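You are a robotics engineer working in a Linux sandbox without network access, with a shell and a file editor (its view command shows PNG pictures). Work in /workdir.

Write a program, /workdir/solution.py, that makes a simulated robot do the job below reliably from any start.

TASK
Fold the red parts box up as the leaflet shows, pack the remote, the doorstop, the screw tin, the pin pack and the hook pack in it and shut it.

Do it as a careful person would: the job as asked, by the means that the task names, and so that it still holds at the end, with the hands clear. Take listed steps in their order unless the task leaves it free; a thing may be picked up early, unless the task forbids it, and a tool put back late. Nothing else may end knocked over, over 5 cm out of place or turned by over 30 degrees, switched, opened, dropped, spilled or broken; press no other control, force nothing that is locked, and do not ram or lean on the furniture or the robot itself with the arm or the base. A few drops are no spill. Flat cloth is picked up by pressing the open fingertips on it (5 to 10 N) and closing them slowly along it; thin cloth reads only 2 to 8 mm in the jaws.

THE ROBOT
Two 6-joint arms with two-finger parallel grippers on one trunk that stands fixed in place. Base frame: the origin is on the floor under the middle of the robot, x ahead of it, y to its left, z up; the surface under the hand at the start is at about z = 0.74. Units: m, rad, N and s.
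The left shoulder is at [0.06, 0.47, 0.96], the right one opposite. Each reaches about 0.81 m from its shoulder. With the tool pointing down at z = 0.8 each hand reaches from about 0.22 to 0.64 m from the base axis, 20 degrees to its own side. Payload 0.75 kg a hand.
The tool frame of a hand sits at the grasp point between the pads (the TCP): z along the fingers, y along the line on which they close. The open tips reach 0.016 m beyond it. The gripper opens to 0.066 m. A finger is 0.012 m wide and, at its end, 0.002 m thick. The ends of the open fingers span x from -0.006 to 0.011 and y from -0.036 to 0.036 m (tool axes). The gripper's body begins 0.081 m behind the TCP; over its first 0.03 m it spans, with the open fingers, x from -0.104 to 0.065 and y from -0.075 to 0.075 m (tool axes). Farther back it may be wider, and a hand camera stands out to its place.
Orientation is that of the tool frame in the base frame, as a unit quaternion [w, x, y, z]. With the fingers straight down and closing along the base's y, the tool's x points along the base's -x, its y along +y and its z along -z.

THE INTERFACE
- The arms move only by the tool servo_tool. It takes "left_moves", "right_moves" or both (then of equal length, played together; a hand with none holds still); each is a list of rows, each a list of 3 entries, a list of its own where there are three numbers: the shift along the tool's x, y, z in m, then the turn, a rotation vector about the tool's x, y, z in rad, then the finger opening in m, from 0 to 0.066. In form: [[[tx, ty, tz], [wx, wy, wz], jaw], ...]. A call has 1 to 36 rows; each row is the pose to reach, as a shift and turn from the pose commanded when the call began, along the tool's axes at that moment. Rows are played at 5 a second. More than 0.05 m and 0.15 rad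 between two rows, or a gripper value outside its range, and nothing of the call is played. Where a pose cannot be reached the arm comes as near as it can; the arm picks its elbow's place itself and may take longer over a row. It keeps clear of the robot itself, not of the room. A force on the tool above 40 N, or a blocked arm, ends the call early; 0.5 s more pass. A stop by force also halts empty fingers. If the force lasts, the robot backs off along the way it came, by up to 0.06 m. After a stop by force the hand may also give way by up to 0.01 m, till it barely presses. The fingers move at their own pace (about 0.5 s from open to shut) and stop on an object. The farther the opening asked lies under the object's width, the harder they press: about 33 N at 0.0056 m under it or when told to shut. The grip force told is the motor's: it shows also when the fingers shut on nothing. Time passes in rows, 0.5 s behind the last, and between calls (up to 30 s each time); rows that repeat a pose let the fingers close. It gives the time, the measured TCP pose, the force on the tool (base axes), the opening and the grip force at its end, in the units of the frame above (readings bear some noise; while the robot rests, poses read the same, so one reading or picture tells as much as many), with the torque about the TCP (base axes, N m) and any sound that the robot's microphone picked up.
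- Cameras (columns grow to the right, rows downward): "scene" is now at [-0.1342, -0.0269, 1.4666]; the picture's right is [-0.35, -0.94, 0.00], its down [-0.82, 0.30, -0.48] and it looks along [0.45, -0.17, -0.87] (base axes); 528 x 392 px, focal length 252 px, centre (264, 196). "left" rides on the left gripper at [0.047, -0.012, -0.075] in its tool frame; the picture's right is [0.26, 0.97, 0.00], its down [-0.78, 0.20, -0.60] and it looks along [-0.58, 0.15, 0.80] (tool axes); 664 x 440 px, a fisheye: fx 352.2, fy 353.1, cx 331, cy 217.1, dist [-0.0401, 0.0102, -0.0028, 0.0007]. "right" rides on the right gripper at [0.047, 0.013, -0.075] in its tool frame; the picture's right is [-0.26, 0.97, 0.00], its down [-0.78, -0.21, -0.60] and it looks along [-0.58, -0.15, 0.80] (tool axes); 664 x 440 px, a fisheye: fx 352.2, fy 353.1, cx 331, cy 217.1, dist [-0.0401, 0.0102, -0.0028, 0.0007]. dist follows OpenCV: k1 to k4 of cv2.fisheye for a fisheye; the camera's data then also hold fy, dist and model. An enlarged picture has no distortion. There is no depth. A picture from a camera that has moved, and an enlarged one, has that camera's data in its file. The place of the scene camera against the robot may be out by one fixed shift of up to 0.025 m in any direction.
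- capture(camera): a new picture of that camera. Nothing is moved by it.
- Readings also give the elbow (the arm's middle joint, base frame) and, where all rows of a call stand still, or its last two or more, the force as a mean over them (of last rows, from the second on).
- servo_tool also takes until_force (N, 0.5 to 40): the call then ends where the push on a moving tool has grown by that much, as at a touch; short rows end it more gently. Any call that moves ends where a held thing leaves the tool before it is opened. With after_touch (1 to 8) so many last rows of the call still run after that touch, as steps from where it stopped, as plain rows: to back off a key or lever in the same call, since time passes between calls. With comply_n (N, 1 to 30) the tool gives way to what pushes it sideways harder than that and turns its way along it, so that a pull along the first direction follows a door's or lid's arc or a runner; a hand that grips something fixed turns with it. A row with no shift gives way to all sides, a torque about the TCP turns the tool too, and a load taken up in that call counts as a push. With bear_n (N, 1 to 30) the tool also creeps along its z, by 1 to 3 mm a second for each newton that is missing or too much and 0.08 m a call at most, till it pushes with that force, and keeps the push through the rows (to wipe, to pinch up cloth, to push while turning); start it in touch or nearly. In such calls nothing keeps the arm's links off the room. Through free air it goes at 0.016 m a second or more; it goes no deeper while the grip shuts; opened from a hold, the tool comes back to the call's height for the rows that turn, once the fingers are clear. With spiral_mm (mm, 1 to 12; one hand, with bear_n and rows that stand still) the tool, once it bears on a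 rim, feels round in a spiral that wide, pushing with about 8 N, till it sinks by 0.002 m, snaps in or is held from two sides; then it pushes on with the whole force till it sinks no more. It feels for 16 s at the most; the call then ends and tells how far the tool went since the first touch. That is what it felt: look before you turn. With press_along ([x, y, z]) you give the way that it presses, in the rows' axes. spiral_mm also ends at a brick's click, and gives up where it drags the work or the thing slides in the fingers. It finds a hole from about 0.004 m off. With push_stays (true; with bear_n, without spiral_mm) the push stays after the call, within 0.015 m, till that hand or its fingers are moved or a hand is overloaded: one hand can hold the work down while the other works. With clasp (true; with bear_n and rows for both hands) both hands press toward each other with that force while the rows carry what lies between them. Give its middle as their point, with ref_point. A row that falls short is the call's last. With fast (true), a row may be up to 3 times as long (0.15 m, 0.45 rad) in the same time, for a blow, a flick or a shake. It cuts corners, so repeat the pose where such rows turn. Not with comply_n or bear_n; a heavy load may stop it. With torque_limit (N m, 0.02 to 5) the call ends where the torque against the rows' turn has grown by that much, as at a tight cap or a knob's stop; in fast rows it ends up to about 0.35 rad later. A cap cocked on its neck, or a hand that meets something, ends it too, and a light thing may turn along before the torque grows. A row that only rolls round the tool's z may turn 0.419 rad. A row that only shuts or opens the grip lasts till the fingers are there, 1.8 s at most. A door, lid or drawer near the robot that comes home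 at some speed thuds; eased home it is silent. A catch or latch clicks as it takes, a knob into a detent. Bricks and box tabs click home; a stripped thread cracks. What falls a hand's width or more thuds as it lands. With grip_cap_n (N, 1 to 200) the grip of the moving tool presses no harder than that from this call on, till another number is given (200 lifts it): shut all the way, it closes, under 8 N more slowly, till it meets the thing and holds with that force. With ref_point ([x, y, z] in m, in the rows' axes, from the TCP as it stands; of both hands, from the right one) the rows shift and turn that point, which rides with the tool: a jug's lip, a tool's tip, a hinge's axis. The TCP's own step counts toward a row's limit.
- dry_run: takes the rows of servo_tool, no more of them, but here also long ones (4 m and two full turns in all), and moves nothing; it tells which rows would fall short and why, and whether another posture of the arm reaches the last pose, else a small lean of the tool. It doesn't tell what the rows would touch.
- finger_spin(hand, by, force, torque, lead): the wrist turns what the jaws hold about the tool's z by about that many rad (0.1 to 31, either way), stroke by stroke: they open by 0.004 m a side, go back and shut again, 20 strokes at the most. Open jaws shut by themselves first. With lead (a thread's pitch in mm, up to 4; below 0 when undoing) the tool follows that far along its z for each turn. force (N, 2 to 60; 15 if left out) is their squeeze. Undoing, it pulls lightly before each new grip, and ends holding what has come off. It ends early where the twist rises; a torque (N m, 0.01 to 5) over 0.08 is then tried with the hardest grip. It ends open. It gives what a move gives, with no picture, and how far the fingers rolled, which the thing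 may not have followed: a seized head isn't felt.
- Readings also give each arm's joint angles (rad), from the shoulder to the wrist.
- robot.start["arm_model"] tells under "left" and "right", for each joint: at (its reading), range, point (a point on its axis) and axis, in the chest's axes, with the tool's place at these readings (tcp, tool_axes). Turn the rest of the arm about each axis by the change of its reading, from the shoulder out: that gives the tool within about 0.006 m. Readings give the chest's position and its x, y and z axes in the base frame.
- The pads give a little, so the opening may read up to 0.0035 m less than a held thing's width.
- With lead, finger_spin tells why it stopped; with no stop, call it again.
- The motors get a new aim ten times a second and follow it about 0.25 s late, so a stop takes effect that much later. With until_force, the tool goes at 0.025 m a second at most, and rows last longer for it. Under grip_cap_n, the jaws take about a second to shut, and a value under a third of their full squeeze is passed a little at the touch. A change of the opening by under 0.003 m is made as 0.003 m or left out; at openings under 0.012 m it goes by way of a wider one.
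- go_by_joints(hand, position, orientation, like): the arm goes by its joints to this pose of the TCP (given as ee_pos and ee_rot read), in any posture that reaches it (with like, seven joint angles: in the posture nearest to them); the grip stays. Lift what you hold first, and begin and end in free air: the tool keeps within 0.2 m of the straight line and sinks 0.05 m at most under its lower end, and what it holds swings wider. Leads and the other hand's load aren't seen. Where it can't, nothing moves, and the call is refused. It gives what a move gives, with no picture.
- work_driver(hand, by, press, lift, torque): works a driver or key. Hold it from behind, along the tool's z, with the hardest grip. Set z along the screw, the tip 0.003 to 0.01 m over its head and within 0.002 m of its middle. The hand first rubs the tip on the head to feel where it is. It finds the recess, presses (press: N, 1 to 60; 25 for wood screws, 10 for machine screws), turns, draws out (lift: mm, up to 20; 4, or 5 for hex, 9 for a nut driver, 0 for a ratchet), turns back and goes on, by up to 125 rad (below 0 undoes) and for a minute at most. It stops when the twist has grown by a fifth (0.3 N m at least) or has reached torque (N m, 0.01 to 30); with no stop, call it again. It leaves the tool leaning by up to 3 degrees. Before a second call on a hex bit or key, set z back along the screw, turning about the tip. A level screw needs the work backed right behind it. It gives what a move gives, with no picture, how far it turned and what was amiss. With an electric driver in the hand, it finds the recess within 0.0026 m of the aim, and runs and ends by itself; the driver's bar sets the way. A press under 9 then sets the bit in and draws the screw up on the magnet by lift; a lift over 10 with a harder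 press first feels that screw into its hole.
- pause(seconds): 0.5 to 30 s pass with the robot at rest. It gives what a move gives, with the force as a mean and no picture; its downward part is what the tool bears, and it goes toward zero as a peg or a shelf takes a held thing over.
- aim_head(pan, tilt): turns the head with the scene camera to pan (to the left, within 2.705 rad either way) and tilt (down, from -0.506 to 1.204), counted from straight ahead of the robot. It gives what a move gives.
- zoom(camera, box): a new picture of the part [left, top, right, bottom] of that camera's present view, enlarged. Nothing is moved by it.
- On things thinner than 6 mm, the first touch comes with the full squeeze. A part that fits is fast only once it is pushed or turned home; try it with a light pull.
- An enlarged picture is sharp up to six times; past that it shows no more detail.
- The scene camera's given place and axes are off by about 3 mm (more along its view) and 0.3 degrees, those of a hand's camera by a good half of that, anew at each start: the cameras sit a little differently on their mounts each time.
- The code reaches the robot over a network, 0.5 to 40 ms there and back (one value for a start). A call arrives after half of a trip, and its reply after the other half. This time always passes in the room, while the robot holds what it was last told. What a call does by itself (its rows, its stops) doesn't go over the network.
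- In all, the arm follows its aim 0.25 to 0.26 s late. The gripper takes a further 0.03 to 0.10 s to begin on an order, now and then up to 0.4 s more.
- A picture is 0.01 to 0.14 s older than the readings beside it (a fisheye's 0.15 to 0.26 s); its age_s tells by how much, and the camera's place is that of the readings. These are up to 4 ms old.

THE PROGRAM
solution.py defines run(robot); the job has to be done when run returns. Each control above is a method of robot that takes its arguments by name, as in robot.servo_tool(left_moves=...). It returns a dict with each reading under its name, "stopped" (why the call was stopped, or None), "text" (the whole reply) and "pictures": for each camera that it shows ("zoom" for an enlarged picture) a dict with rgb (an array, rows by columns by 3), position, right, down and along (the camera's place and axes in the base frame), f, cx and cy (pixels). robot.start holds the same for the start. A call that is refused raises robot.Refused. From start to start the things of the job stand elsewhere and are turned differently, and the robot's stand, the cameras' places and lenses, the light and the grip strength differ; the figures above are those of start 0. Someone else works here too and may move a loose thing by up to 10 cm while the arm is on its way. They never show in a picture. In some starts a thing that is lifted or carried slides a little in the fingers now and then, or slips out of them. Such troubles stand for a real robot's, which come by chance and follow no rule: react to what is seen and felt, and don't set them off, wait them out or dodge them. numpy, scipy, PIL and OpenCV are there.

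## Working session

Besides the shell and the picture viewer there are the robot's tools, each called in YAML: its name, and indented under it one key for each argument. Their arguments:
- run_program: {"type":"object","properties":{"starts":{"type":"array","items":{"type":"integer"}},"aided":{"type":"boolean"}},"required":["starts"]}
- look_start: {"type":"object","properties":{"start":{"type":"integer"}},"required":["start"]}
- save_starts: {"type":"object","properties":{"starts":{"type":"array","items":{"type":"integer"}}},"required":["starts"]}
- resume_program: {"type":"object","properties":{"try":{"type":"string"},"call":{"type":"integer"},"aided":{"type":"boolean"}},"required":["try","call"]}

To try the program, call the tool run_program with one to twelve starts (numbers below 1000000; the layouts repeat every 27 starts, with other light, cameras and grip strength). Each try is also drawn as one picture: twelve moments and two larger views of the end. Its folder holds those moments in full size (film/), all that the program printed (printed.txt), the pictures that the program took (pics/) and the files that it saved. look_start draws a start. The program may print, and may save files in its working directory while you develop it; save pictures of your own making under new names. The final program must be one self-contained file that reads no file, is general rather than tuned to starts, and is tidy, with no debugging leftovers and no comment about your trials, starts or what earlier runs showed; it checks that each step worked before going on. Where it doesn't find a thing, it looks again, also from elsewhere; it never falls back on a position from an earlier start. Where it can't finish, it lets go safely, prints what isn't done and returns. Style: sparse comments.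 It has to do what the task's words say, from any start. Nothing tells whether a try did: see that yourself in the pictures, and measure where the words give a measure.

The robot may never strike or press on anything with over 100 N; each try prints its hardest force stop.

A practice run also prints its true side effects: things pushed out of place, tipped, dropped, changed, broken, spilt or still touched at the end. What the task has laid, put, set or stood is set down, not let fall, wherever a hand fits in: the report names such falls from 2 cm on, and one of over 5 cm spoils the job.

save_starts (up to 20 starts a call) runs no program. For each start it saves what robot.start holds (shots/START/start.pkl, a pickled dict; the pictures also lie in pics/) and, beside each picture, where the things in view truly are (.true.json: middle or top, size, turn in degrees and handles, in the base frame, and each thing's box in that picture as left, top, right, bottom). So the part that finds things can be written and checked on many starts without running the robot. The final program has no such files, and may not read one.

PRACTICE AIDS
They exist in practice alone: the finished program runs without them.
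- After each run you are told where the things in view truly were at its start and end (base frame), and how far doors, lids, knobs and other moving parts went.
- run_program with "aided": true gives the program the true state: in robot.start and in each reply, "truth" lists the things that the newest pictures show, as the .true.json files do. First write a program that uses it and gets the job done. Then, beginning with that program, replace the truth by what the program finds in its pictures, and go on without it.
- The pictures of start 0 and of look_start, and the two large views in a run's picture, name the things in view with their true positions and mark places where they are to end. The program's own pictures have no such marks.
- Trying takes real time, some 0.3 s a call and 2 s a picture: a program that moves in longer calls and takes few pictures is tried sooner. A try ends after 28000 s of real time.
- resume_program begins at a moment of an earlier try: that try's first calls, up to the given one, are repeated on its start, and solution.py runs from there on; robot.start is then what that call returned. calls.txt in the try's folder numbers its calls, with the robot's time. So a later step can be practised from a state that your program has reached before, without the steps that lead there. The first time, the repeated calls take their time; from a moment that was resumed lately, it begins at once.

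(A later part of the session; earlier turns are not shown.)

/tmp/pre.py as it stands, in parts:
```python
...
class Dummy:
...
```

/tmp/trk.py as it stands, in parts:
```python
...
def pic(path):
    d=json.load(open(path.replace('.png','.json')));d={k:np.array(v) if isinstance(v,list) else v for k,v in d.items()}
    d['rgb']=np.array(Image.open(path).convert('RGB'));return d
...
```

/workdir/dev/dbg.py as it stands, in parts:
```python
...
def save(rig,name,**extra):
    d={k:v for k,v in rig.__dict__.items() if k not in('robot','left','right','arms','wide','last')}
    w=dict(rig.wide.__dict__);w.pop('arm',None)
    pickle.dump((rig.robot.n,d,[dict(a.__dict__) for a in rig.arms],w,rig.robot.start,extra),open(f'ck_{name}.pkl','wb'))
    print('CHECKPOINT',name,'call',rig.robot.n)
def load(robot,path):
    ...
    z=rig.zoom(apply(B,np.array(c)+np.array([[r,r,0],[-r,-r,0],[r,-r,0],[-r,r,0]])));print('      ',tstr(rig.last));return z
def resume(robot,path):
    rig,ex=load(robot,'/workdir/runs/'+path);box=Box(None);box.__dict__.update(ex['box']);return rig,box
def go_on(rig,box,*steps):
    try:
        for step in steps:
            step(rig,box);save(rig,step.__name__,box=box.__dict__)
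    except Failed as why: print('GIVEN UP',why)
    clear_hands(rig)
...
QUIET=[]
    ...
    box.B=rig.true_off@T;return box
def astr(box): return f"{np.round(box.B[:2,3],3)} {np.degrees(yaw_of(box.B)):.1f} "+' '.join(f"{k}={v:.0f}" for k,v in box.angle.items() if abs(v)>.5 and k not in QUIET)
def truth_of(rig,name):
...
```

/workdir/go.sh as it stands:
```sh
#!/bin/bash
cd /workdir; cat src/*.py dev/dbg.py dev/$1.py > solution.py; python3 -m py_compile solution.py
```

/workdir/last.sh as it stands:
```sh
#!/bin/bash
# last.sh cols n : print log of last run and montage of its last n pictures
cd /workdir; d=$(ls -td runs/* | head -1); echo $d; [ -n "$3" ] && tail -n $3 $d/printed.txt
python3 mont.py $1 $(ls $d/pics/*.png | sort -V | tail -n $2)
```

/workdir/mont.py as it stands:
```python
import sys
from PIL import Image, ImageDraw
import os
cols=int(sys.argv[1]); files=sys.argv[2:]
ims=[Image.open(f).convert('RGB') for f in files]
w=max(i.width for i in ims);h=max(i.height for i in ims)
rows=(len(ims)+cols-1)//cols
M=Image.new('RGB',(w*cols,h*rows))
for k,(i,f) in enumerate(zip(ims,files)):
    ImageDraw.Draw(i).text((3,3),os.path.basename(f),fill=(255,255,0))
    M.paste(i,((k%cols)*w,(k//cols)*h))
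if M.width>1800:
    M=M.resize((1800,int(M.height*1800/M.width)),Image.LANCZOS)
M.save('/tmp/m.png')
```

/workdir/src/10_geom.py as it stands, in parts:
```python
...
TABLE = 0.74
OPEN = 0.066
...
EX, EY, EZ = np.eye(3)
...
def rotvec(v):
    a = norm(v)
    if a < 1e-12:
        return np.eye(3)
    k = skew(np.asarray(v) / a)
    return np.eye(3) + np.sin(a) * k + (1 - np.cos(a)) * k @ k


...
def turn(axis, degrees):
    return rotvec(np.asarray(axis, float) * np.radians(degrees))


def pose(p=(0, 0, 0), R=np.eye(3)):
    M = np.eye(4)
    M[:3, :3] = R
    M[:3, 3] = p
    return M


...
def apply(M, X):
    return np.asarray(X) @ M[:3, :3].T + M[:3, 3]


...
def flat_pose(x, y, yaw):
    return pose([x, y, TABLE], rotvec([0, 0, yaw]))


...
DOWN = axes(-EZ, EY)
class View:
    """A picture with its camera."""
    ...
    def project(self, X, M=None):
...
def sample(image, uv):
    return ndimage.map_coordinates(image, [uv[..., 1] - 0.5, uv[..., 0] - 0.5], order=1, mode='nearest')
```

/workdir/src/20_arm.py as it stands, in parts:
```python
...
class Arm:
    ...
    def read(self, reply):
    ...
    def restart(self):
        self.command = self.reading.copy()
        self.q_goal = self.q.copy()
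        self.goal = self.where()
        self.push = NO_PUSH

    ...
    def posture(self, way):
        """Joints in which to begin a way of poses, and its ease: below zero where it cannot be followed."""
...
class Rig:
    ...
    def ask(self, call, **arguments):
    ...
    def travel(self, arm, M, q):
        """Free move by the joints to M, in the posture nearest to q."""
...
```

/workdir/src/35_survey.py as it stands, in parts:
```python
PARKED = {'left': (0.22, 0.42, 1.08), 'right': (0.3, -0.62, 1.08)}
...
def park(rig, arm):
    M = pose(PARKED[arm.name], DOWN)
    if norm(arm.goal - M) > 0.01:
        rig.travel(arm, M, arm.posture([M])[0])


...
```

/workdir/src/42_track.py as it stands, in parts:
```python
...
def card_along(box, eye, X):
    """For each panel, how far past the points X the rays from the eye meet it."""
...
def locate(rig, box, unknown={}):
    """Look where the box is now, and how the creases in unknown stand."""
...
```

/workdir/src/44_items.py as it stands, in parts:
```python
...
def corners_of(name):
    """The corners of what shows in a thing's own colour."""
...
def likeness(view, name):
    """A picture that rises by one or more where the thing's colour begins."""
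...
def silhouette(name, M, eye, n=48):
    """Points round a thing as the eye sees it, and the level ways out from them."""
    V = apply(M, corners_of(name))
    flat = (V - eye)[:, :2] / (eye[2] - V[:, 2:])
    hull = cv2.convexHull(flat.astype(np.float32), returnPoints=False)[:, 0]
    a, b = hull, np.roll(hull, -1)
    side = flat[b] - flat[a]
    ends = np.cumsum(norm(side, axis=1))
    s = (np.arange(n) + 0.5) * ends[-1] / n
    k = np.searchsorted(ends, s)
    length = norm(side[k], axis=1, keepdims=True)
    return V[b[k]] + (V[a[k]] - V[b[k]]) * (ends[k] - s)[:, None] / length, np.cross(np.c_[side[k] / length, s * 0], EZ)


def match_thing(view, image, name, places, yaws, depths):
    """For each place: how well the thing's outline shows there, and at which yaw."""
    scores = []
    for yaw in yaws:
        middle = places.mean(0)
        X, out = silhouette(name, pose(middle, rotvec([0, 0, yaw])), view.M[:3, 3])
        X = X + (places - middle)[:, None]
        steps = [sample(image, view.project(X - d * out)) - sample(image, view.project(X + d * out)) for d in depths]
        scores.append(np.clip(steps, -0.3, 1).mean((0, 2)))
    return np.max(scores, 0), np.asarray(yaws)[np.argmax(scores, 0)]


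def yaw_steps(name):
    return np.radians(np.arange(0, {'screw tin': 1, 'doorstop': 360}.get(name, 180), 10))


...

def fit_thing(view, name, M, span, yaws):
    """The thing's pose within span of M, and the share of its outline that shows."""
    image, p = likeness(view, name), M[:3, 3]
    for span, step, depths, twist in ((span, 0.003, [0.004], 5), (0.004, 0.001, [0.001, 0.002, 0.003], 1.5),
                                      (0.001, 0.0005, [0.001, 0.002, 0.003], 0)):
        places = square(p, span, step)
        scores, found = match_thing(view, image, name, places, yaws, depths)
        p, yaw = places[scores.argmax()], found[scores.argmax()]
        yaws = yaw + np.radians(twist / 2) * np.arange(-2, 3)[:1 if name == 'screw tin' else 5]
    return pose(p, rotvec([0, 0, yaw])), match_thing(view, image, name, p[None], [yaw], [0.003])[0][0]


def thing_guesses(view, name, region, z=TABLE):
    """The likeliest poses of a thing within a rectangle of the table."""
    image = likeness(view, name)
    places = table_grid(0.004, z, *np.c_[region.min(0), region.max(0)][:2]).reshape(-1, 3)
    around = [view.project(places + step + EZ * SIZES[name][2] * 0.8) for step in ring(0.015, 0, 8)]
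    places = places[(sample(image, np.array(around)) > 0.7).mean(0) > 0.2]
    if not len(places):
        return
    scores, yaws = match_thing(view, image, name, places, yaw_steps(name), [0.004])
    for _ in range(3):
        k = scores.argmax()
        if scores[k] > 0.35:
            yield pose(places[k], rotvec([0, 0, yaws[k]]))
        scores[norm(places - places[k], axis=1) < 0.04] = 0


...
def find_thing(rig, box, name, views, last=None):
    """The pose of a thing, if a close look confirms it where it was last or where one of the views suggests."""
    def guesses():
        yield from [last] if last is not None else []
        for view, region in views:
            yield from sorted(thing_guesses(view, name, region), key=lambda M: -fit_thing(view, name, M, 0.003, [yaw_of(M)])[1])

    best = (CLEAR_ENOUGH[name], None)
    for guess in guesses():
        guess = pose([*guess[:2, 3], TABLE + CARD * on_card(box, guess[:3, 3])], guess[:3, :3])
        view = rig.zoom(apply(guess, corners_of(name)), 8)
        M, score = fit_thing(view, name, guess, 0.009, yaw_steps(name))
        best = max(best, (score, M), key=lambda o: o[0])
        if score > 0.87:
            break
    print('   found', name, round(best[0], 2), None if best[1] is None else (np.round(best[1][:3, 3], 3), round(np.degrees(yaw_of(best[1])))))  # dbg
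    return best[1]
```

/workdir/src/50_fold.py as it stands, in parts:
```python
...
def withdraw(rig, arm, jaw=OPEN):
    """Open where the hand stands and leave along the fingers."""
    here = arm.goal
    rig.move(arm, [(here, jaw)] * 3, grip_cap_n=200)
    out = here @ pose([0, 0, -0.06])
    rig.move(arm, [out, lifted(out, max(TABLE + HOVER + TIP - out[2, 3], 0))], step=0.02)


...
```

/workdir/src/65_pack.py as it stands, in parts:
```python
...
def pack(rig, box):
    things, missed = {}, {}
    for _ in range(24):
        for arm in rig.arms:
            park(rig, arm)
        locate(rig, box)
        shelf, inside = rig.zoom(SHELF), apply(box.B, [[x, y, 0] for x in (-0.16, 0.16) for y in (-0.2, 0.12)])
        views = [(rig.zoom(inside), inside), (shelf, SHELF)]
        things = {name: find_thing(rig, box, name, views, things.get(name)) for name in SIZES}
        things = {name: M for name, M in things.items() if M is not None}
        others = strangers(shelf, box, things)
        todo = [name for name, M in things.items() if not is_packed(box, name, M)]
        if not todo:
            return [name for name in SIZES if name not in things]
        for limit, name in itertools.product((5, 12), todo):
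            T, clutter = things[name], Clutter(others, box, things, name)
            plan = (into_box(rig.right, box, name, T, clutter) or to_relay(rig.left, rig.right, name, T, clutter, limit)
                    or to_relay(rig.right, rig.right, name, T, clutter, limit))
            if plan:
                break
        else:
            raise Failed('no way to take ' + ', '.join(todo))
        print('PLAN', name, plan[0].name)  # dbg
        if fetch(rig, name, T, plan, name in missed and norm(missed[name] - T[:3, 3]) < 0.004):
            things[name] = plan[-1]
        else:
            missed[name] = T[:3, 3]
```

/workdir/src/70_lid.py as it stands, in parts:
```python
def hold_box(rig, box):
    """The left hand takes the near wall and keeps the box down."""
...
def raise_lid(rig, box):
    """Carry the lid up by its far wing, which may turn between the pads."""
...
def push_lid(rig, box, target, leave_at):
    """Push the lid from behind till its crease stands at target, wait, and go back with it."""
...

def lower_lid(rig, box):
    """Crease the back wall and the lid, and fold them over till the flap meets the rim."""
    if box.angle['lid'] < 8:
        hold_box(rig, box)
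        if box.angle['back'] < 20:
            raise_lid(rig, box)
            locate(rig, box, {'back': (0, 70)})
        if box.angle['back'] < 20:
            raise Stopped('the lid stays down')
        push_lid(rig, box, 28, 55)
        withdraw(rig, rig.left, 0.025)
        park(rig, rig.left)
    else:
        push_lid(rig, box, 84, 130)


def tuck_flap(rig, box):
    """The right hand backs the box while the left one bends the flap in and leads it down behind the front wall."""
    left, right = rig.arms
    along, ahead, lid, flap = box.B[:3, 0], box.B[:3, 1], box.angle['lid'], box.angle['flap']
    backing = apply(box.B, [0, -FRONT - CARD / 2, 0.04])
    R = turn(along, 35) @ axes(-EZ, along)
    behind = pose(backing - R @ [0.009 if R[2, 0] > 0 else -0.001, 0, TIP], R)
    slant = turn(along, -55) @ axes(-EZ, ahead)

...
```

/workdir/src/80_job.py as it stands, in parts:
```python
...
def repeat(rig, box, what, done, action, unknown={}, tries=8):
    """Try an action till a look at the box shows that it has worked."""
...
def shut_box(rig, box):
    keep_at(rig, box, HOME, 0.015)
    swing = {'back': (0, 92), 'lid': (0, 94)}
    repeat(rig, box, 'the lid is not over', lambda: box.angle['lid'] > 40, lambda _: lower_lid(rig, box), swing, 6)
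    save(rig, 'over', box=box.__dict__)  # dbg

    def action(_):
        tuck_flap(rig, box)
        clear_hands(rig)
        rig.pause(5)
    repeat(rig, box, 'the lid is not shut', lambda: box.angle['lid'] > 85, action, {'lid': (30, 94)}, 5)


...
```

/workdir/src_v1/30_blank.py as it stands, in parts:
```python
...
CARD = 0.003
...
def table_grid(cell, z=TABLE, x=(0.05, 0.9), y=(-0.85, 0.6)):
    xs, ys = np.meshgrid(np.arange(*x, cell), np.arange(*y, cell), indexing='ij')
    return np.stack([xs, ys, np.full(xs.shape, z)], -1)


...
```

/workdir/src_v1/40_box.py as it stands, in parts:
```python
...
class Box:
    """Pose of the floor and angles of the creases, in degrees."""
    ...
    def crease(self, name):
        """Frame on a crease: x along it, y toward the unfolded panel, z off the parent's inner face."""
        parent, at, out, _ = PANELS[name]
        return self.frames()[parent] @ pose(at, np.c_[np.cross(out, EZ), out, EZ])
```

View /tmp/m.png

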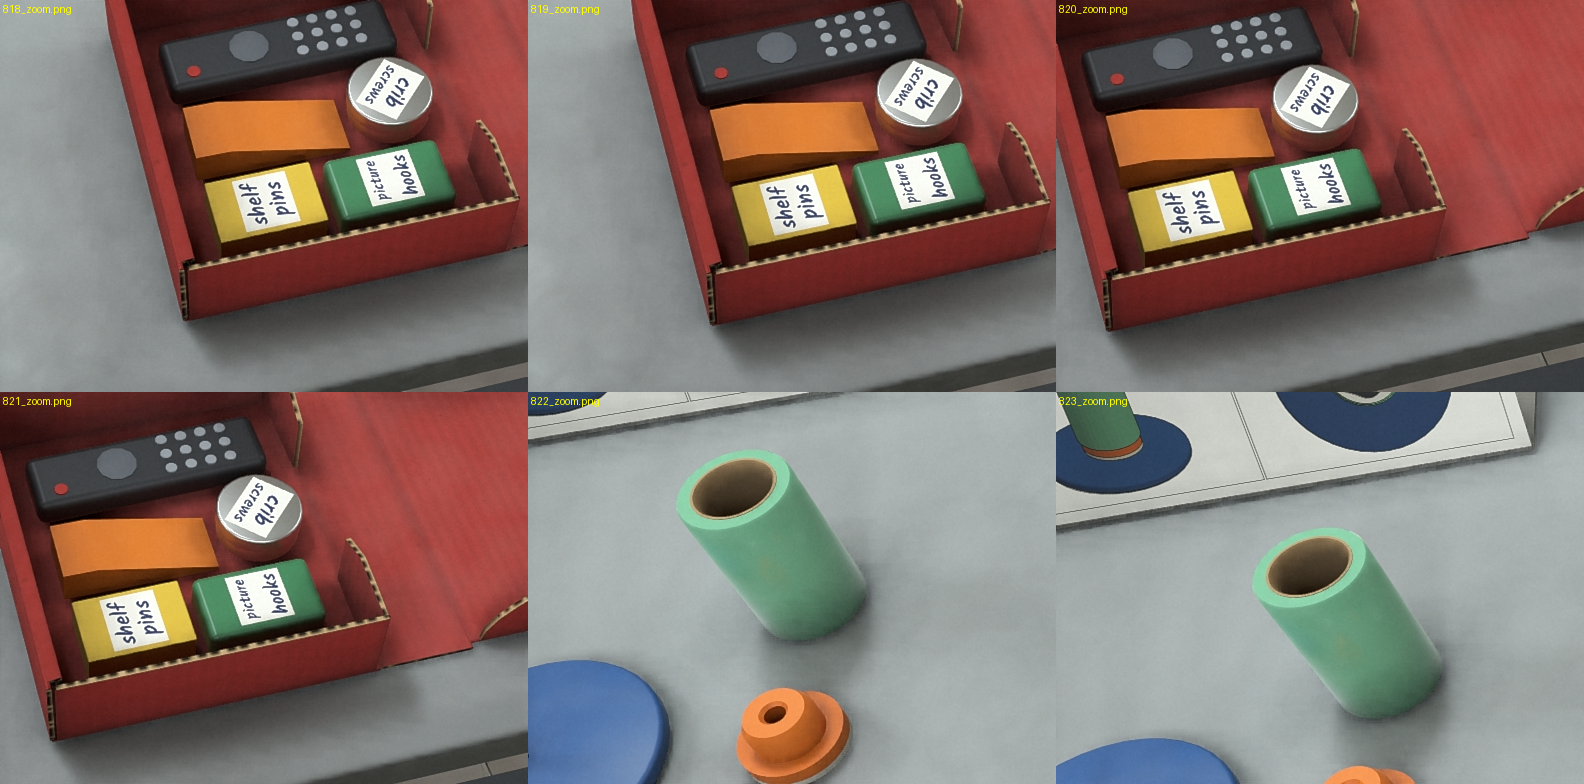

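```bash
cd /workdir; python3 - <<'E'
s=open('src/44_items.py').read()
s=s.replace('''def match_thing(view, image, name, places, yaws, depths):
    """For each place: how well the thing's outline shows there, and at which yaw."""
    scores = []
    for yaw in yaws:
        middle = places.mean(0)
        X, out = silhouette(name, pose(middle, rotvec([0, 0, yaw])), view.M[:3, 3])
        X = X + (places - middle)[:, None]
        steps = [sample(image, view.project(X - d * out)) - sample(image, view.project(X + d * out)) for d in depths]
        scores.append(np.clip(steps, -0.3, 1).mean((0, 2)))
''','''def match_thing(view, image, name, places, yaws, depths, box=None):
    """For each place: how well the thing's outline shows there where the box leaves it in sight, and at which yaw."""
    scores, middle, eye = [], places.mean(0), view.M[:3, 3]
    for yaw in yaws:
        X, out = silhouette(name, pose(middle, rotvec([0, 0, yaw])), eye)
        seen = np.ones(len(X)) if box is None else card_along(box, eye, X + 0.002 * out).min(0) > 0
        X = X + (places - middle)[:, None]
        steps = [sample(image, view.project(X - d * out)) - sample(image, view.project(X + d * out)) for d in depths]
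        scores.append(np.clip(steps, -0.3, 1).mean(0) @ seen / max(seen.sum(), 0.6 * len(seen)))
''')
s=s.replace('def fit_thing(view, name, M, span, yaws):','def fit_thing(view, name, M, span, yaws, box=None):')
s=s.replace('match_thing(view, image, name, places, yaws, depths)\n','match_thing(view, image, name, places, yaws, depths, box)\n')
s=s.replace('[yaw], [0.003])[0][0]','[yaw], [0.003], box)[0][0]')
s=s.replace('fit_thing(view, name, guess, 0.009, yaw_steps(name))','fit_thing(view, name, guess, 0.009, yaw_steps(name), box)')
open('src/44_items.py','w').write(s)
d=open('dev/dbg.py').read()
d=d.replace('''def resume(robot,path):
    rig,ex=load(robot,'/workdir/runs/'+path);box=Box(None);box.__dict__.update(ex['box']);return rig,box''','''def resume(robot,path,n=None):
    rig,ex=load(robot,'/workdir/runs/'+path);box=Box(None);box.__dict__.update(ex['box'])
    if n:
        rig.robot.n=n;rig.ask('pause',seconds=.5)
        for a in rig.arms:
            a.jaw=min(a.width,OPEN);a.restart();M=pose(PARKED[a.name],DOWN);rig.travel(a,M,a.posture([M])[0])
    return rig,box''')
open('dev/dbg.py','w').write(d)
E
tail -3 runs/058_start4/calls.txt | cut -c1-200
cat > dev/e30.py <<'E'
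def run(robot):
    rig,box=resume(robot,'058_start4/ck_fold_lid_edges.pkl',754)
    locate(rig,box)
    go_on(rig,box,pack_box,shut_box)
E
./go.sh e30
```

```text
752 1226.0 s zoom
753 1226.3 s zoom
754 1226.4 s zoom
```

resume_program:
  try: "058_start4"
  call: 754
  aided: true

```text
start 4: the program ran to its end; ended at 1234 s after 15 calls; force stops 1, the hardest at 40 N; side effects: none; picture: runs/059_start4/film.png
truly, at the start (base frame, m): red parts box middle [0.404, -0.175, 0.741], turned 174.0 degrees; remote middle [0.368, 0.081, 0.749], turned 91.0 degrees; red parts box inside top [0.404, -0.177, 0.743], turned 174.0 degrees; doorstop middle [0.33, 0.168, 0.751], turned -145.0 degrees; screw tin middle [0.478, 0.163, 0.75], turned -118.0 degrees; pin pack middle [0.584, 0.048, 0.75], turned 72.0 degrees; hook pack middle [0.697, 0.181, 0.75], turned 92.0 degrees; red parts box right side middle [0.277, -0.162, 0.741], turned to 0.0 degrees (shut 90.0, open 0.0); red parts box right front ear middle [0.289, -0.045, 0.741], turned to -0.0 degrees (shut 90.0, open 0.0); red parts box front wall middle [0.416, -0.057, 0.741], turned to -0.0 degrees (shut 90.0, open 0.0); red parts box right back ear middle [0.265, -0.279, 0.741], turned to 0.0 degrees (shut 90.0, open 0.0); red parts box back wall middle [0.393, -0.293, 0.741], turned to -0.0 degrees (shut 90.0, open 0.0); red parts box wall top middle [0.419, -0.027, 0.741], turned to -0.0 degrees (shut 90.0, open 0.0); red parts box inner wall middle [0.422, 0.002, 0.741], turned to -0.0 degrees (shut 90.0, open 0.0); red parts box left side middle [0.532, -0.188, 0.741], turned to 0.0 degrees (shut 90.0, open 0.0); red parts box left front ear middle [0.544, -0.071, 0.741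], turned to -0.0 degrees (shut 90.0, open 0.0)
truly, at the end (base frame, m): red parts box middle [0.398, -0.176, 0.741], turned 180.0 degrees; remote middle [0.456, -0.177, 0.752], turned 2.0 degrees; red parts box inside top [0.398, -0.178, 0.743], turned 180.0 degrees; doorstop middle [0.399, -0.156, 0.754], turned 89.0 degrees; screw tin middle [0.402, -0.231, 0.753], turned 134.0 degrees; pin pack middle [0.346, -0.141, 0.753], turned 0.0 degrees; hook pack middle [0.343, -0.214, 0.753], turned 0.0 degrees; tension knob middle [0.33, 0.43, 0.752], turned 90.0 degrees; top hub middle [0.33, 0.34, 0.756], turned 90.0 degrees; red parts box lid flap middle [0.397, -0.504, 0.761], turned to 61.8 degrees (shut 90.0, open 0.0); worn brake middle [0.33, 0.525, 0.756], turned 90.0 degrees; red parts box right lid wing middle [0.301, -0.41, 0.762], turned to 92.4 degrees (shut 90.0, open 0.0); new brake middle [0.44, 0.34, 0.756], turned 90.0 degrees; film dispenser stand middle [0.455, 0.475, 0.817], turned -90.0 degrees; red parts box lid middle [0.397, -0.407, 0.741], turned to -0.0 degrees (shut 90.0, open 0.0); red parts box left lid wing middle [0.493, -0.411, 0.762], turned to 92.4 degrees (shut 90.0, open 0.0)
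truly, parts that move: red parts box right side turns from 90 (shut) to 0 (open) degrees: 0 at the start, 0 to 88.8 on the way, 88.6 at the end; red parts box right front ear turns from 90 (shut) to 0 (open) degrees: -0 at the start, -0 to -0 on the way, -0 at the end; red parts box front wall turns from 90 (shut) to 0 (open) degrees: -0 at the start, -0 to 89.6 on the way, 89.6 at the end; red parts box right back ear turns from 90 (shut) to 0 (open) degrees: 0 at the start, 0 to 89.8 on the way, 89.6 at the end; red parts box back wall turns from 90 (shut) to 0 (open) degrees: -0 at the start, -0.2 to 0.5 on the way, 0 at the end; red parts box wall top turns from 90 (shut) to 0 (open) degrees: -0 at the start, -0 to 78.9 on the way, 78.7 at the end; red parts box inner wall turns from 90 (shut) to 0 (open) degrees: -0 at the start, -0 to 100.4 on the way, 100.4 at the end; red parts box left side turns from 90 (shut) to 0 (open) degrees: 0 at the start, 0 to 88.8 on the way, 88.6 at the end
   locate 0.95 [ 0.394 -0.177] -0.4 front=90 top=80 inner=100 flap=62 near=88 near wing=90 near front ear=90 near back ear=91 far=89 far wing=92 far front ear=90 far back ear=90 | T [0.398, -0.176, 0.741] 0/0 fw=92 flap=62 nw=92
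   locate 0.95 [ 0.394 -0.177] -0.4 front=90 top=80 inner=100 flap=62 near=87 near wing=90 near front ear=90 near back ear=91 far=89 far wing=92 far front ear=90 far back ear=90 | T [0.398, -0.176, 0.741] 0/0 fw=92 flap=62 nw=92
   found remote 0.93 (array([ 0.452, -0.179,  0.743]), 92)
   found doorstop 0.99 (array([ 0.395, -0.158,  0.743]), 90)
   found screw tin 1.0 (array([ 0.397, -0.231,  0.743]), -6)
   found pin pack 0.65 (array([ 0.354, -0.143,  0.743]), 90)
   found hook pack 0.58 None
GIVEN UP not found: hook pack
```

```bash
cd /workdir; grep -n "box" src/44_items.py; grep -c "seen = np.ones" solution.py runs/059_start4/solution.py; ls runs/059_start4/pics | head -30; cat /tmp/pre.py; sed -n 1,30p /tmp/trk.py
```

```text
63:def match_thing(view, image, name, places, yaws, depths, box=None):
64:    """For each place: how well the thing's outline shows there where the box leaves it in sight, and at which yaw."""
68:        seen = np.ones(len(X)) if box is None else card_along(box, eye, X + 0.002 * out).min(0) > 0
83:def fit_thing(view, name, M, span, yaws, box=None):
89:        scores, found = match_thing(view, image, name, places, yaws, depths, box)
92:    return pose(p, rotvec([0, 0, yaw])), match_thing(view, image, name, p[None], [yaw], [0.003], box)[0][0]
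111:def on_card(box, p):
112:    return panel_at(apply(inv(box.B), p)[:2]) != 255
115:def find_thing(rig, box, name, views, last=None):
124:        guess = pose([*guess[:2, 3], TABLE + CARD * on_card(box, guess[:3, 3])], guess[:3, :3])
126:        M, score = fit_thing(view, name, guess, 0.009, yaw_steps(name), box)
solution.py:1
runs/059_start4/solution.py:1
824_zoom.json
824_zoom.png
828_zoom.json
828_zoom.png
829_zoom.json
829_zoom.png
830_zoom.json
830_zoom.png
831_zoom.json
831_zoom.png
832_zoom.json
832_zoom.png
833_zoom.json
833_zoom.png
834_zoom.json
834_zoom.png
835_zoom.json
835_zoom.png
836_zoom.json
836_zoom.png
837_zoom.json
837_zoom.png
838_zoom.json
838_zoom.png
839_zoom.json
839_zoom.png
import glob
src=''.join(open(f).read() for f in sorted(glob.glob('/workdir/src/*.py')))+open('/workdir/dev/dbg.py').read()
exec(src)
class Dummy:
    start=None;Refused=Exception
def trail(arm,way):
    q,e=arm.posture(way);print('ease',round(float(e),2))
    for M in way:
        q,m=arm.solve(M,q);print('  ',np.round(M[:3,3],3),np.round(q,2),round(m,4))
exec(open('/tmp/pre.py').read())
import time
from PIL import Image
def pic(path):
    d=json.load(open(path.replace('.png','.json')));d={k:np.array(v) if isinstance(v,list) else v for k,v in d.items()}
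    d['rgb']=np.array(Image.open(path).convert('RGB'));return d
def overlay(view,box,scale=1):
    im=cv2.resize(view.rgb,None,fx=scale,fy=scale,interpolation=cv2.INTER_CUBIC).copy();eye=view.M[:3,3]
    uv=view.project(placed_edges(box,eye,red_edges(box,eye,NAMES))[0]);ok=sample(view.dark,uv)<.5
    for p,o in zip(uv,ok): cv2.circle(im,(int((p[0]*scale-.5)*8),int((p[1]*scale-.5)*8)),5,(0,255,255) if o else (255,255,0),-1,cv2.LINE_AA,3)
    return im
def mkview(d):
    M=d['M'];p=dict(rgb=d['rgb'],position=M[:3,3],right=M[:3,0],down=M[:3,1],along=M[:3,2],f=d['f'][0],fy=d['f'][1],cx=d['c'][0],cy=d['c'][1])
    if d['k'] is not None: p.update(model='fisheye',dist=d['k'])
    v=View(p);v.given=d.get('given');return v
STARTS=[0,2,6,7,10,12,13,15,18,19]
def data(s): return pickle.load(open(f'/workdir/runs/057_start{s}/data.pkl','rb'))
```

```bash
cd /workdir; cat > /tmp/t4.py <<'E'
exec(open('/tmp/trk.py').read())
rig,ex=load(Dummy(),'/workdir/runs/058_start4/ck_fold_lid_edges.pkl');box=Box(None);box.__dict__.update(ex['box']);box.B=flat_pose(.394,-.177,np.radians(-.4))
fs=sorted(glob.glob('/workdir/runs/059_start4/pics/*.png'));print([f[-12:] for f in fs])
ims=[]
for f,name,p in((fs[7],'pin pack',(.341,-.142)),(fs[7],'hook pack',(.339,-.214))):
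    v=View(pic(f));v.M=rig.scene_shift@v.M
    M=pose([*p,TABLE+CARD],turn(EZ,90));X,out=silhouette(name,M,v.M[:3,3]);past=card_along(box,v.M[:3,3],X+.002*out);print(np.round(past.min(0),3))
    L=likeness(v,name);im=v.rgb.copy();im2=np.dstack([np.clip(L*255,0,255).astype(np.uint8)]*3).copy()
    for u,s in zip(v.project(X),past.min(0)>0):
        for i in(im,im2): cv2.circle(i,tuple(int(x) for x in u),2,(0,255,255) if s else (255,0,255),-1)
    ims+=[np.hstack([im,im2])];print(fit_thing(v,name,M,.009,yaw_steps(name),box))
Image.fromarray(np.vstack(ims)).save('/tmp/m.png')
E
python3 /tmp/t4.py
```

```text
['824_zoom.png', '828_zoom.png', '829_zoom.png', '830_zoom.png', '831_zoom.png', '832_zoom.png', '833_zoom.png', '834_zoom.png', '835_zoom.png', '836_zoom.png', '837_zoom.png', '838_zoom.png', '839_zoom.png']
[ 0.022  0.013  0.005  0.002  0.002  0.002  0.002  0.002  0.002  0.002  0.002 -0.056 -0.056 -0.056 -0.056 -0.056 -0.056 -0.056 -0.056 -0.056 -0.057 -0.057 -0.057 -0.057  0.008  0.017  0.026  0.026
  0.026  0.026  0.026  0.026  0.026  0.026  0.026  0.026  0.026  0.026  0.026  0.026  0.026  0.026  0.026  0.026  0.026  0.026  0.026  0.026]
(array([[ 0.0175, -0.9998,  0.    ,  0.342 ],
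       [ 0.9998,  0.0175,  0.    , -0.142 ],
       [ 0.    ,  0.    ,  1.    ,  0.743 ],
       [ 0.    ,  0.    ,  0.    ,  1.    ]]), np.float64(0.871966552734375))
[ 0.025  0.017  0.009  0.004  0.004  0.004  0.004  0.004  0.004  0.004  0.004 -0.051 -0.051 -0.051 -0.052 -0.052 -0.052 -0.052 -0.052 -0.052 -0.052 -0.053 -0.053 -0.053  0.006  0.014  0.023  0.025
  0.025  0.025  0.025  0.025  0.025  0.026  0.026  0.026  0.026  0.026  0.026  0.025  0.025  0.025  0.025  0.025  0.025  0.025  0.025  0.025]
(array([[ 0.0131, -0.9999,  0.    ,  0.3385],
       [ 0.9999,  0.0131,  0.    , -0.2145],
       [ 0.    ,  0.    ,  1.    ,  0.743 ],
       [ 0.    ,  0.    ,  0.    ,  1.    ]]), np.float64(0.6327739603379193))
```

View /tmp/m.png

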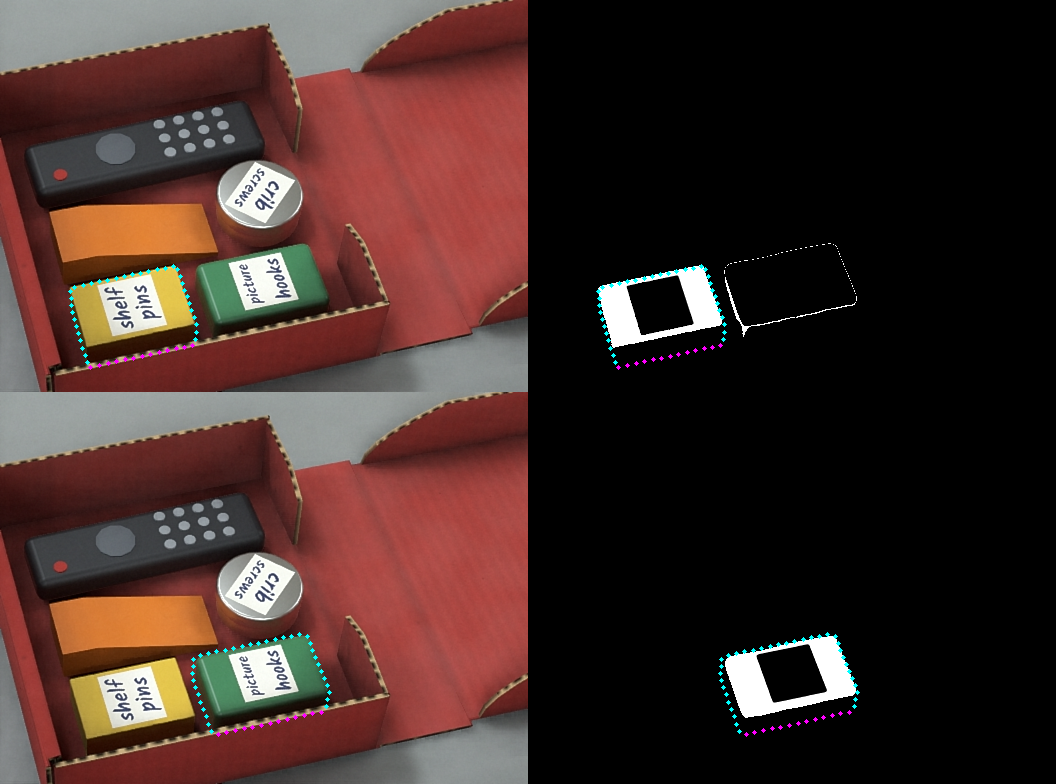

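```bash
cd /workdir; python3 - <<'E'
s=open('src/44_items.py').read()
a=s.index('def match_thing');b=s.index('def yaw_steps')
s=s[:a]+'''def match_thing(view, image, name, places, yaws, depths):
    """For each place: how well the thing's outline shows there, and at which yaw."""
    scores, middle = [], places.mean(0)
    for yaw in yaws:
        X, out = silhouette(name, pose(middle, rotvec([0, 0, yaw])), view.M[:3, 3])
        X = X + (places - middle)[:, None]
        steps = [sample(image, view.project(X - d * out)) - sample(image, view.project(X + d * out)) for d in depths]
        scores.append(np.clip(steps, -0.3, 1).mean((0, 2)))
    return np.max(scores, 0), np.asarray(yaws)[np.argmax(scores, 0)]


'''+s[b:]
s=s.replace('yaws, box=None):','yaws):').replace('depths, box)','depths)').replace('[0.003], box)','[0.003])').replace('yaw_steps(name), box)','yaw_steps(name))')
s=s.replace('''    """Points round a thing as the eye sees it, and the level ways out from them."""
    V = apply(M, corners_of(name))
''','''    """Points round a thing as the eye sees it, and the level ways out from them. The red card tints the packs' sides."""
    V = apply(M, corners_of(name))
    V = V[V[:, 2] > TABLE + 0.012] if 'pack' in name and M[2, 3] > TABLE + CARD / 2 else V
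''')
s=s.replace('''def thing_guesses(view, name, region, z=TABLE):
    """The likeliest poses of a thing within a rectangle of the table."""
    image = likeness(view, name)
    places = table_grid(0.004, z, *''','''def thing_guesses(view, name, region):
    """The likeliest poses of a thing within a level rectangle."""
    image = likeness(view, name)
    places = table_grid(0.004, region[0, 2], *''')
open('src/44_items.py','w').write(s)
s=open('src/65_pack.py').read()
s=s.replace('[[x, y, 0] for x in (-0.16, 0.16) for y in (-0.2, 0.12)]','[[x, y, CARD] for x in (-0.16, 0.16) for y in (-0.2, 0.12)]')
open('src/65_pack.py','w').write(s)
E
sed -i 's/,yaw_steps(name),box))/,yaw_steps(name)))/' /tmp/t4.py; python3 /tmp/t4.py | grep float64; ./go.sh e30
```

```text
(no output)
```

resume_program:
  try: "058_start4"
  call: 754
  aided: true

```text
start 4: the program ran to its end; ended at 1452 s after 112 calls; force stops 0; side effects: none; picture: runs/060_start4/film.png
truly, at the start (base frame, m): red parts box middle [0.404, -0.175, 0.741], turned 174.0 degrees; remote middle [0.368, 0.081, 0.749], turned 91.0 degrees; red parts box inside top [0.404, -0.177, 0.743], turned 174.0 degrees; doorstop middle [0.33, 0.168, 0.751], turned -145.0 degrees; screw tin middle [0.478, 0.163, 0.75], turned -118.0 degrees; pin pack middle [0.584, 0.048, 0.75], turned 72.0 degrees; hook pack middle [0.697, 0.181, 0.75], turned 92.0 degrees; red parts box right side middle [0.277, -0.162, 0.741], turned to 0.0 degrees (shut 90.0, open 0.0); red parts box right front ear middle [0.289, -0.045, 0.741], turned to -0.0 degrees (shut 90.0, open 0.0); red parts box front wall middle [0.416, -0.057, 0.741], turned to -0.0 degrees (shut 90.0, open 0.0); red parts box right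 back ear middle [0.265, -0.279, 0.741], turned to 0.0 degrees (shut 90.0, open 0.0); red parts box back wall middle [0.393, -0.293, 0.741], turned to -0.0 degrees (shut 90.0, open 0.0); red parts box wall top middle [0.419, -0.027, 0.741], turned to -0.0 degrees (shut 90.0, open 0.0); red parts box inner wall middle [0.422, 0.002, 0.741], turned to -0.0 degrees (shut 90.0, open 0.0); red parts box left side middle [0.532, -0.188, 0.741], turned to 0.0 degrees (shut 90.0, open 0.0); red parts box left front ear middle [0.544, -0.071, 0.741], turned to -0.0 degrees (shut 90.0, open 0.0)
truly, at the end (base frame, m): red parts box middle [0.389, -0.168, 0.741], turned -178.0 degrees; remote middle [0.45, -0.169, 0.752], turned 3.0 degrees; red parts box inside top [0.389, -0.17, 0.743], turned -178.0 degrees; doorstop middle [0.391, -0.148, 0.754], turned 91.0 degrees; screw tin middle [0.397, -0.224, 0.753], turned 135.0 degrees; pin pack middle [0.338, -0.135, 0.753], turned 2.0 degrees; hook pack middle [0.338, -0.209, 0.753], turned 1.0 degrees; red parts box lid flap middle [0.396, -0.395, 0.936], turned to 58.2 degrees (shut 90.0, open 0.0); tension knob middle [0.33, 0.43, 0.752], turned 90.0 degrees; top hub middle [0.33, 0.34, 0.756], turned 90.0 degrees; red parts box right lid wing middle [0.298, -0.34, 0.861], turned to 92.3 degrees (shut 90.0, open 0.0); worn brake middle [0.33, 0.525, 0.756], turned 90.0 degrees; red parts box lid middle [0.394, -0.351, 0.846], turned to 11.2 degrees (shut 90.0, open 0.0); new brake middle [0.44, 0.34, 0.756], turned 90.0 degrees; red parts box left lid wing middle [0.491, -0.334, 0.861], turned to 90.5 degrees (shut 90.0, open 0.0); film dispenser stand middle [0.455, 0.475, 0.817], turned -90.0 degrees
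truly, parts that move: red parts box right side turns from 90 (shut) to 0 (open) degrees: 0 at the start, 0 to 88.6 on the way, 88.5 at the end; red parts box right front ear turns from 90 (shut) to 0 (open) degrees: -0 at the start, -0 to 89.9 on the way, 89.9 at the end; red parts box front wall turns from 90 (shut) to 0 (open) degrees: -0 at the start, -0 to 89.6 on the way, 89.6 at the end; red parts box right back ear turns from 90 (shut) to 0 (open) degrees: 0 at the start, 0 to 90 on the way, 90 at the end; red parts box back wall turns from 90 (shut) to 0 (open) degrees: -0 at the start, -0 to 41.8 on the way, 41.8 at the end; red parts box wall top turns from 90 (shut) to 0 (open) degrees: -0 at the start, -0 to 78.8 on the way, 78.8 at the end; red parts box inner wall turns from 90 (shut) to 0 (open) degrees: -0 at the start, -0 to 100.4 on the way, 100.3 at the end; red parts box left side turns from 90 (shut) to 0 (open) degrees: 0 at the start, 0 to 88.6 on the way, 88.6 at the end
d is not over 3 t=1354
   locate 0.91 [ 0.39  -0.174] -0.0 front=90 top=80 inner=100 back=43 lid=7 flap=62 near=87 near wing=90 near front ear=90 near back ear=92 far=89 far wing=92 far front ear=90 far back ear=90 | T [0.394, -0.173, 0.741] 0/0 fw=90 flap=58 front=90 inner=100 lid=11 near=88 nbe=90 nfe=90 top=79
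pushed   t=1370 r tip [ 13.3 -39.5 176.5] off [ 3.3 -6.   1.1] rot [-0.1 -0.1 -0.5] F [-10.2  -8.8   5.4] w 0.0507 1.2
       [0.393, -0.172, 0.741] 0/0 fw=90 flap=58 front=90 inner=100 lid=25 near=88 nfe=90 nw=92 top=79
   locate 0.94 [ 0.387 -0.173] 0.7 front=90 top=80 inner=100 back=44 lid=8 flap=62 near=87 near wing=90 near front ear=90 near back ear=92 far=89 far wing=92 far front ear=90 far back ear=90 | T [0.392, -0.171, 0.741] 1/0 back=42 far=89 fbe=90 fw=90 flap=58 lid=11 nbe=90 nw=92
STEP the lid is not over 4 t=1386
   locate 0.92 [ 0.387 -0.173] 0.7 front=90 top=80 inner=100 back=44 lid=8 flap=62 near=87 near wing=90 near front ear=90 near back ear=92 far=89 far wing=92 far front ear=90 far back ear=90 | T [0.392, -0.171, 0.741] 1/0 fw=90 flap=58 front=90 inner=100 lid=11 near=88 nbe=90 nfe=90 top=79
pushed   t=1402 r tip [ 13.6 -39.6 176.3] off [ 3.6 -6.1  0.9] rot [-0.1 -0.1 -0.6] F [-9.2 -9.   5. ] w 0.0507 1.7
       [0.392, -0.17, 0.741] 1/0 fw=90 flap=58 front=90 inner=100 lid=24 near=88 nfe=90 nw=92 top=79
   locate 0.93 [ 0.387 -0.171] 1.2 front=90 top=80 inner=100 back=44 lid=8 flap=62 near=87 near wing=90 near front ear=90 near back ear=92 far=89 far wing=92 far front ear=90 far back ear=90 | T [0.391, -0.17, 0.741] 1/0 back=42 far=89 fbe=90 fw=90 flap=58 lid=11 near=88 nbe=90 nw=92
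STEP the lid is not over 5 t=1418
   locate 0.92 [ 0.387 -0.171] 1.3 front=90 top=80 inner=100 back=43 lid=8 flap=62 near=87 near wing=90 near front ear=90 near back ear=92 far=89 far wing=92 far front ear=90 far back ear=90 | T [0.391, -0.17, 0.741] 1/0 fw=90 flap=58 front=90 inner=100 lid=11 near=88 nbe=90 nfe=90 top=79
pushed   t=1434 r tip [ 12.4 -39.8 176.5] off [ 2.4 -6.3  1.1] rot [ 0.1 -0.4 -0.1] F [-10.1  -8.9   6.6] w 0.0507 1.3
       [0.39, -0.169, 0.741] 1/0 fw=90 flap=58 front=90 inner=100 lid=24 near=88 nfe=90 nw=92 top=79
   locate 0.94 [ 0.384 -0.169] 1.8 front=90 top=80 inner=100 back=44 lid=8 flap=62 near=87 near wing=90 near front ear=90 near back ear=92 far=89 far wing=92 far front ear=90 far back ear=90 | T [0.389, -0.168, 0.741] 2/0 back=42 far=89 fbe=90 fw=90 flap=58 lid=11 near=88 nbe=90 nw=92
GIVEN UP the lid is not over
```

```bash
cd /workdir; python3 /tmp/t4.py 2>&1 | tail -3; sed -e 's/front=90 top=80 inner=100 //; s/near=8. near wing.*far back ear=..//' runs/060_start4/printed.txt | cut -c1-240 | head -40; ls runs/060_start4; ./last.sh 3 3
```

```text
       [ 1.    ,  0.    ,  0.    , -0.214 ],
       [ 0.    ,  0.    ,  1.    ,  0.743 ],
       [ 0.    ,  0.    ,  0.    ,  1.    ]]), np.float32(0.93380624))
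   locate 0.95 [ 0.394 -0.177] -0.4 flap=62  | T [0.398, -0.176, 0.741] 0/0 fw=92 flap=62 nw=92
   locate 0.95 [ 0.394 -0.177] -0.4 flap=62  | T [0.398, -0.176, 0.741] 0/0 fw=92 flap=62 nw=92
   found remote 0.92 (array([ 0.452, -0.179,  0.743]), 92)
   found doorstop 1.0 (array([ 0.395, -0.158,  0.743]), 89)
   found screw tin 1.0 (array([ 0.397, -0.232,  0.743]), -6)
   found pin pack 0.95 (array([ 0.342, -0.141,  0.743]), 90)
   found hook pack 0.95 (array([ 0.339, -0.214,  0.743]), 90)
CHECKPOINT pack_box call 766
STEP the lid is not over 0 t=1230
   locate 0.94 [ 0.393 -0.177] -0.4 flap=62  | T [0.398, -0.176, 0.741] 0/0 far=89 ffe=90 front=90 inner=100 near=89 nbe=90 nfe=90 top=79
   locate 0.98 [ 0.393 -0.177] -0.1 back=31 flap=62  | T [0.397, -0.175, 0.741] 0/0 fw=90 flap=62 front=90 inner=100 lid=-1 near=88 nbe=90 nfe=90 top=79
pushed   t=1276 r tip [ 11.1 -35.4 174.9] off [ 1.1 -1.9 -0.4] rot [-0.1 -0.2 -0. ] F [-7.7 -4.3  2.7] w 0.0501 0.1
       [0.397, -0.175, 0.741] 0/0 fw=90 flap=58 front=90 inner=100 lid=26 near=88 nfe=90 nw=92 top=79
   locate 0.92 [ 0.393 -0.176] -0.0 back=43 lid=6 flap=62  | T [0.397, -0.175, 0.741] 0/0 back=40 far=89 fbe=90 fw=90 flap=58 lid=10 near=88 nbe=90 nw=92
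STEP the lid is not over 1 t=1291
   locate 0.92 [ 0.393 -0.176] -0.1 back=43 lid=6 flap=62  | T [0.397, -0.175, 0.741] 0/0 fw=90 flap=58 front=90 inner=100 lid=10 near=88 nbe=90 nfe=90 top=79
pushed   t=1307 r tip [ 11.  -35.7 174.5] off [ 1.  -2.2 -0.9] rot [-0.2  0.  -0.2] F [-8.4 -4.3  0.9] w 0.0501 0.6
       [0.397, -0.174, 0.741] 0/0 fw=90 flap=58 front=90 inner=100 lid=26 near=88 nfe=90 nw=92 top=79
   locate 0.93 [ 0.392 -0.176] 0.1 back=43 lid=7 flap=62  | T [0.397, -0.174, 0.741] 0/0 back=41 far=89 fbe=90 fw=90 flap=58 lid=11 nbe=90 nw=92
STEP the lid is not over 2 t=1323
   locate 0.92 [ 0.392 -0.176] 0.0 back=43 lid=7 flap=62  | T [0.397, -0.174, 0.741] 0/0 fw=90 flap=58 front=90 inner=100 lid=11 near=88 nbe=90 nfe=90 top=79
pushed   t=1338 r tip [ 10.6 -35.2 175.6] off [ 0.6 -1.7  0.2] rot [ 0.  -0.  -0.1] F [-8.  -5.   1.1] w 0.0501 0.1
       [0.395, -0.174, 0.741] 0/0 fw=90 flap=58 front=90 inner=100 lid=26 near=88 nfe=90 nw=92 top=79
   locate 0.93 [ 0.39  -0.174] -0.0 back=43 lid=7 flap=62  | T [0.394, -0.173, 0.741] 0/0 back=41 far=89 fbe=90 fw=90 flap=58 lid=11 nbe=90 nw=92
STEP the lid is not over 3 t=1354
   locate 0.91 [ 0.39  -0.174] -0.0 back=43 lid=7 flap=62  | T [0.394, -0.173, 0.741] 0/0 fw=90 flap=58 front=90 inner=100 lid=11 near=88 nbe=90 nfe=90 top=79
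pushed   t=1370 r tip [ 13.3 -39.5 176.5] off [ 3.3 -6.   1.1] rot [-0.1 -0.1 -0.5] F [-10.2  -8.8   5.4] w 0.0507 1.2
       [0.393, -0.172, 0.741] 0/0 fw=90 flap=58 front=90 inner=100 lid=25 near=88 nfe=90 nw=92 top=79
   locate 0.94 [ 0.387 -0.173] 0.7 back=44 lid=8 flap=62  | T [0.392, -0.171, 0.741] 1/0 back=42 far=89 fbe=90 fw=90 flap=58 lid=11 nbe=90 nw=92
STEP the lid is not over 4 t=1386
   locate 0.92 [ 0.387 -0.173] 0.7 back=44 lid=8 flap=62  | T [0.392, -0.171, 0.741] 1/0 fw=90 flap=58 front=90 inner=100 lid=11 near=88 nbe=90 nfe=90 top=79
pushed   t=1402 r tip [ 13.6 -39.6 176.3] off [ 3.6 -6.1  0.9] rot [-0.1 -0.1 -0.6] F [-9.2 -9.   5. ] w 0.0507 1.7
       [0.392, -0.17, 0.741] 1/0 fw=90 flap=58 front=90 inner=100 lid=24 near=88 nfe=90 nw=92 top=79
   locate 0.93 [ 0.387 -0.171] 1.2 back=44 lid=8 flap=62  | T [0.391, -0.17, 0.741] 1/0 back=42 far=89 fbe=90 fw=90 flap=58 lid=11 near=88 nbe=90 nw=92
STEP the lid is not over 5 t=1418
   locate 0.92 [ 0.387 -0.171] 1.3 back=43 lid=8 flap=62  | T [0.391, -0.17, 0.741] 1/0 fw=90 flap=58 front=90 inner=100 lid=11 near=88 nbe=90 nfe=90 top=79
pushed   t=1434 r tip [ 12.4 -39.8 176.5] off [ 2.4 -6.3  1.1] rot [ 0.1 -0.4 -0.1] F [-10.1  -8.9   6.6] w 0.0507 1.3
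       [0.39, -0.169, 0.741] 1/0 fw=90 flap=58 front=90 inner=100 lid=24 near=88 nfe=90 nw=92 top=79
   locate 0.94 [ 0.384 -0.169] 1.8 back=44 lid=8 flap=62  | T [0.389, -0.168, 0.741] 2/0 back=42 far=89 fbe=90 fw=90 flap=58 lid=11 near=88 nbe=90 nw=92
GIVEN UP the lid is not over
calls.txt
ck_pack_box.pkl
film
film.png
pics
printed.txt
solution.py
trace.txt
runs/060_start4
```

View /tmp/m.png

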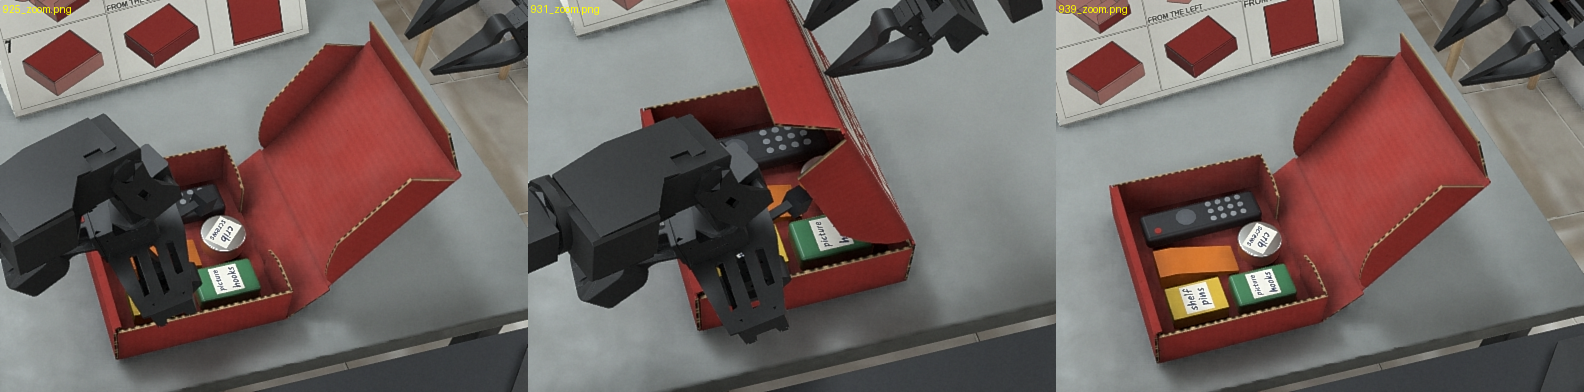

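```bash
cd /workdir; python3 - <<'E'
s=open('src/70_lid.py').read()
a=s.index('def lower_lid');b=s.index('def tuck_flap')
s=s[:a]+'''def crease_back(rig, box):
    """While the left hand holds the box, fold the back wall up and start the lid's crease."""
    hold_box(rig, box)
    raise_lid(rig, box)
    locate(rig, box, {'back': (0, 70)})
    if box.angle['back'] > 15:
        push_lid(rig, box, 28, 55)
    withdraw(rig, rig.left, 0.025)
    park(rig, rig.left)


'''+s[b:]
open('src/70_lid.py','w').write(s)
s=open('src/80_job.py').read()
s=s.replace('''    repeat(rig, box, 'the lid is not over', lambda: box.angle['lid'] > 40, lambda _: lower_lid(rig, box), swing, 6)
''','''    repeat(rig, box, 'the back wall is not up', lambda: box.angle['back'] > 20, lambda _: crease_back(rig, box), swing, 4)
    repeat(rig, box, 'the lid is not over', lambda: box.angle['lid'] > 40, lambda _: push_lid(rig, box, 84, 130), swing, 4)
''')
open('src/80_job.py','w').write(s)
d=open('dev/dbg.py').read()
d=d.replace('''for k,v in box.angle.items() if abs(v)>.5 and k not in QUIET)''','''for k,v in box.angle.items() if abs(v)>.5 and k not in box.fixed)''').replace('''' '.join(f"{k}={v:.0f}" for k,v in box.angle''','''' '.join(f"{''.join(w[0] for w in k.split()) if ' ' in k else k}={v:.0f}" for k,v in box.angle''')
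open('dev/dbg.py','w').write(d)
E
cat > dev/e31.py <<'E'
def run(robot):
    rig,box=resume(robot,'060_start4/ck_pack_box.pkl')
    QUIET.extend(['front','inner','top','near front ear','far front ear','near back ear','far back ear'])
    go_on(rig,box,shut_box)
E
./go.sh e31
```

```text
(no output)
```

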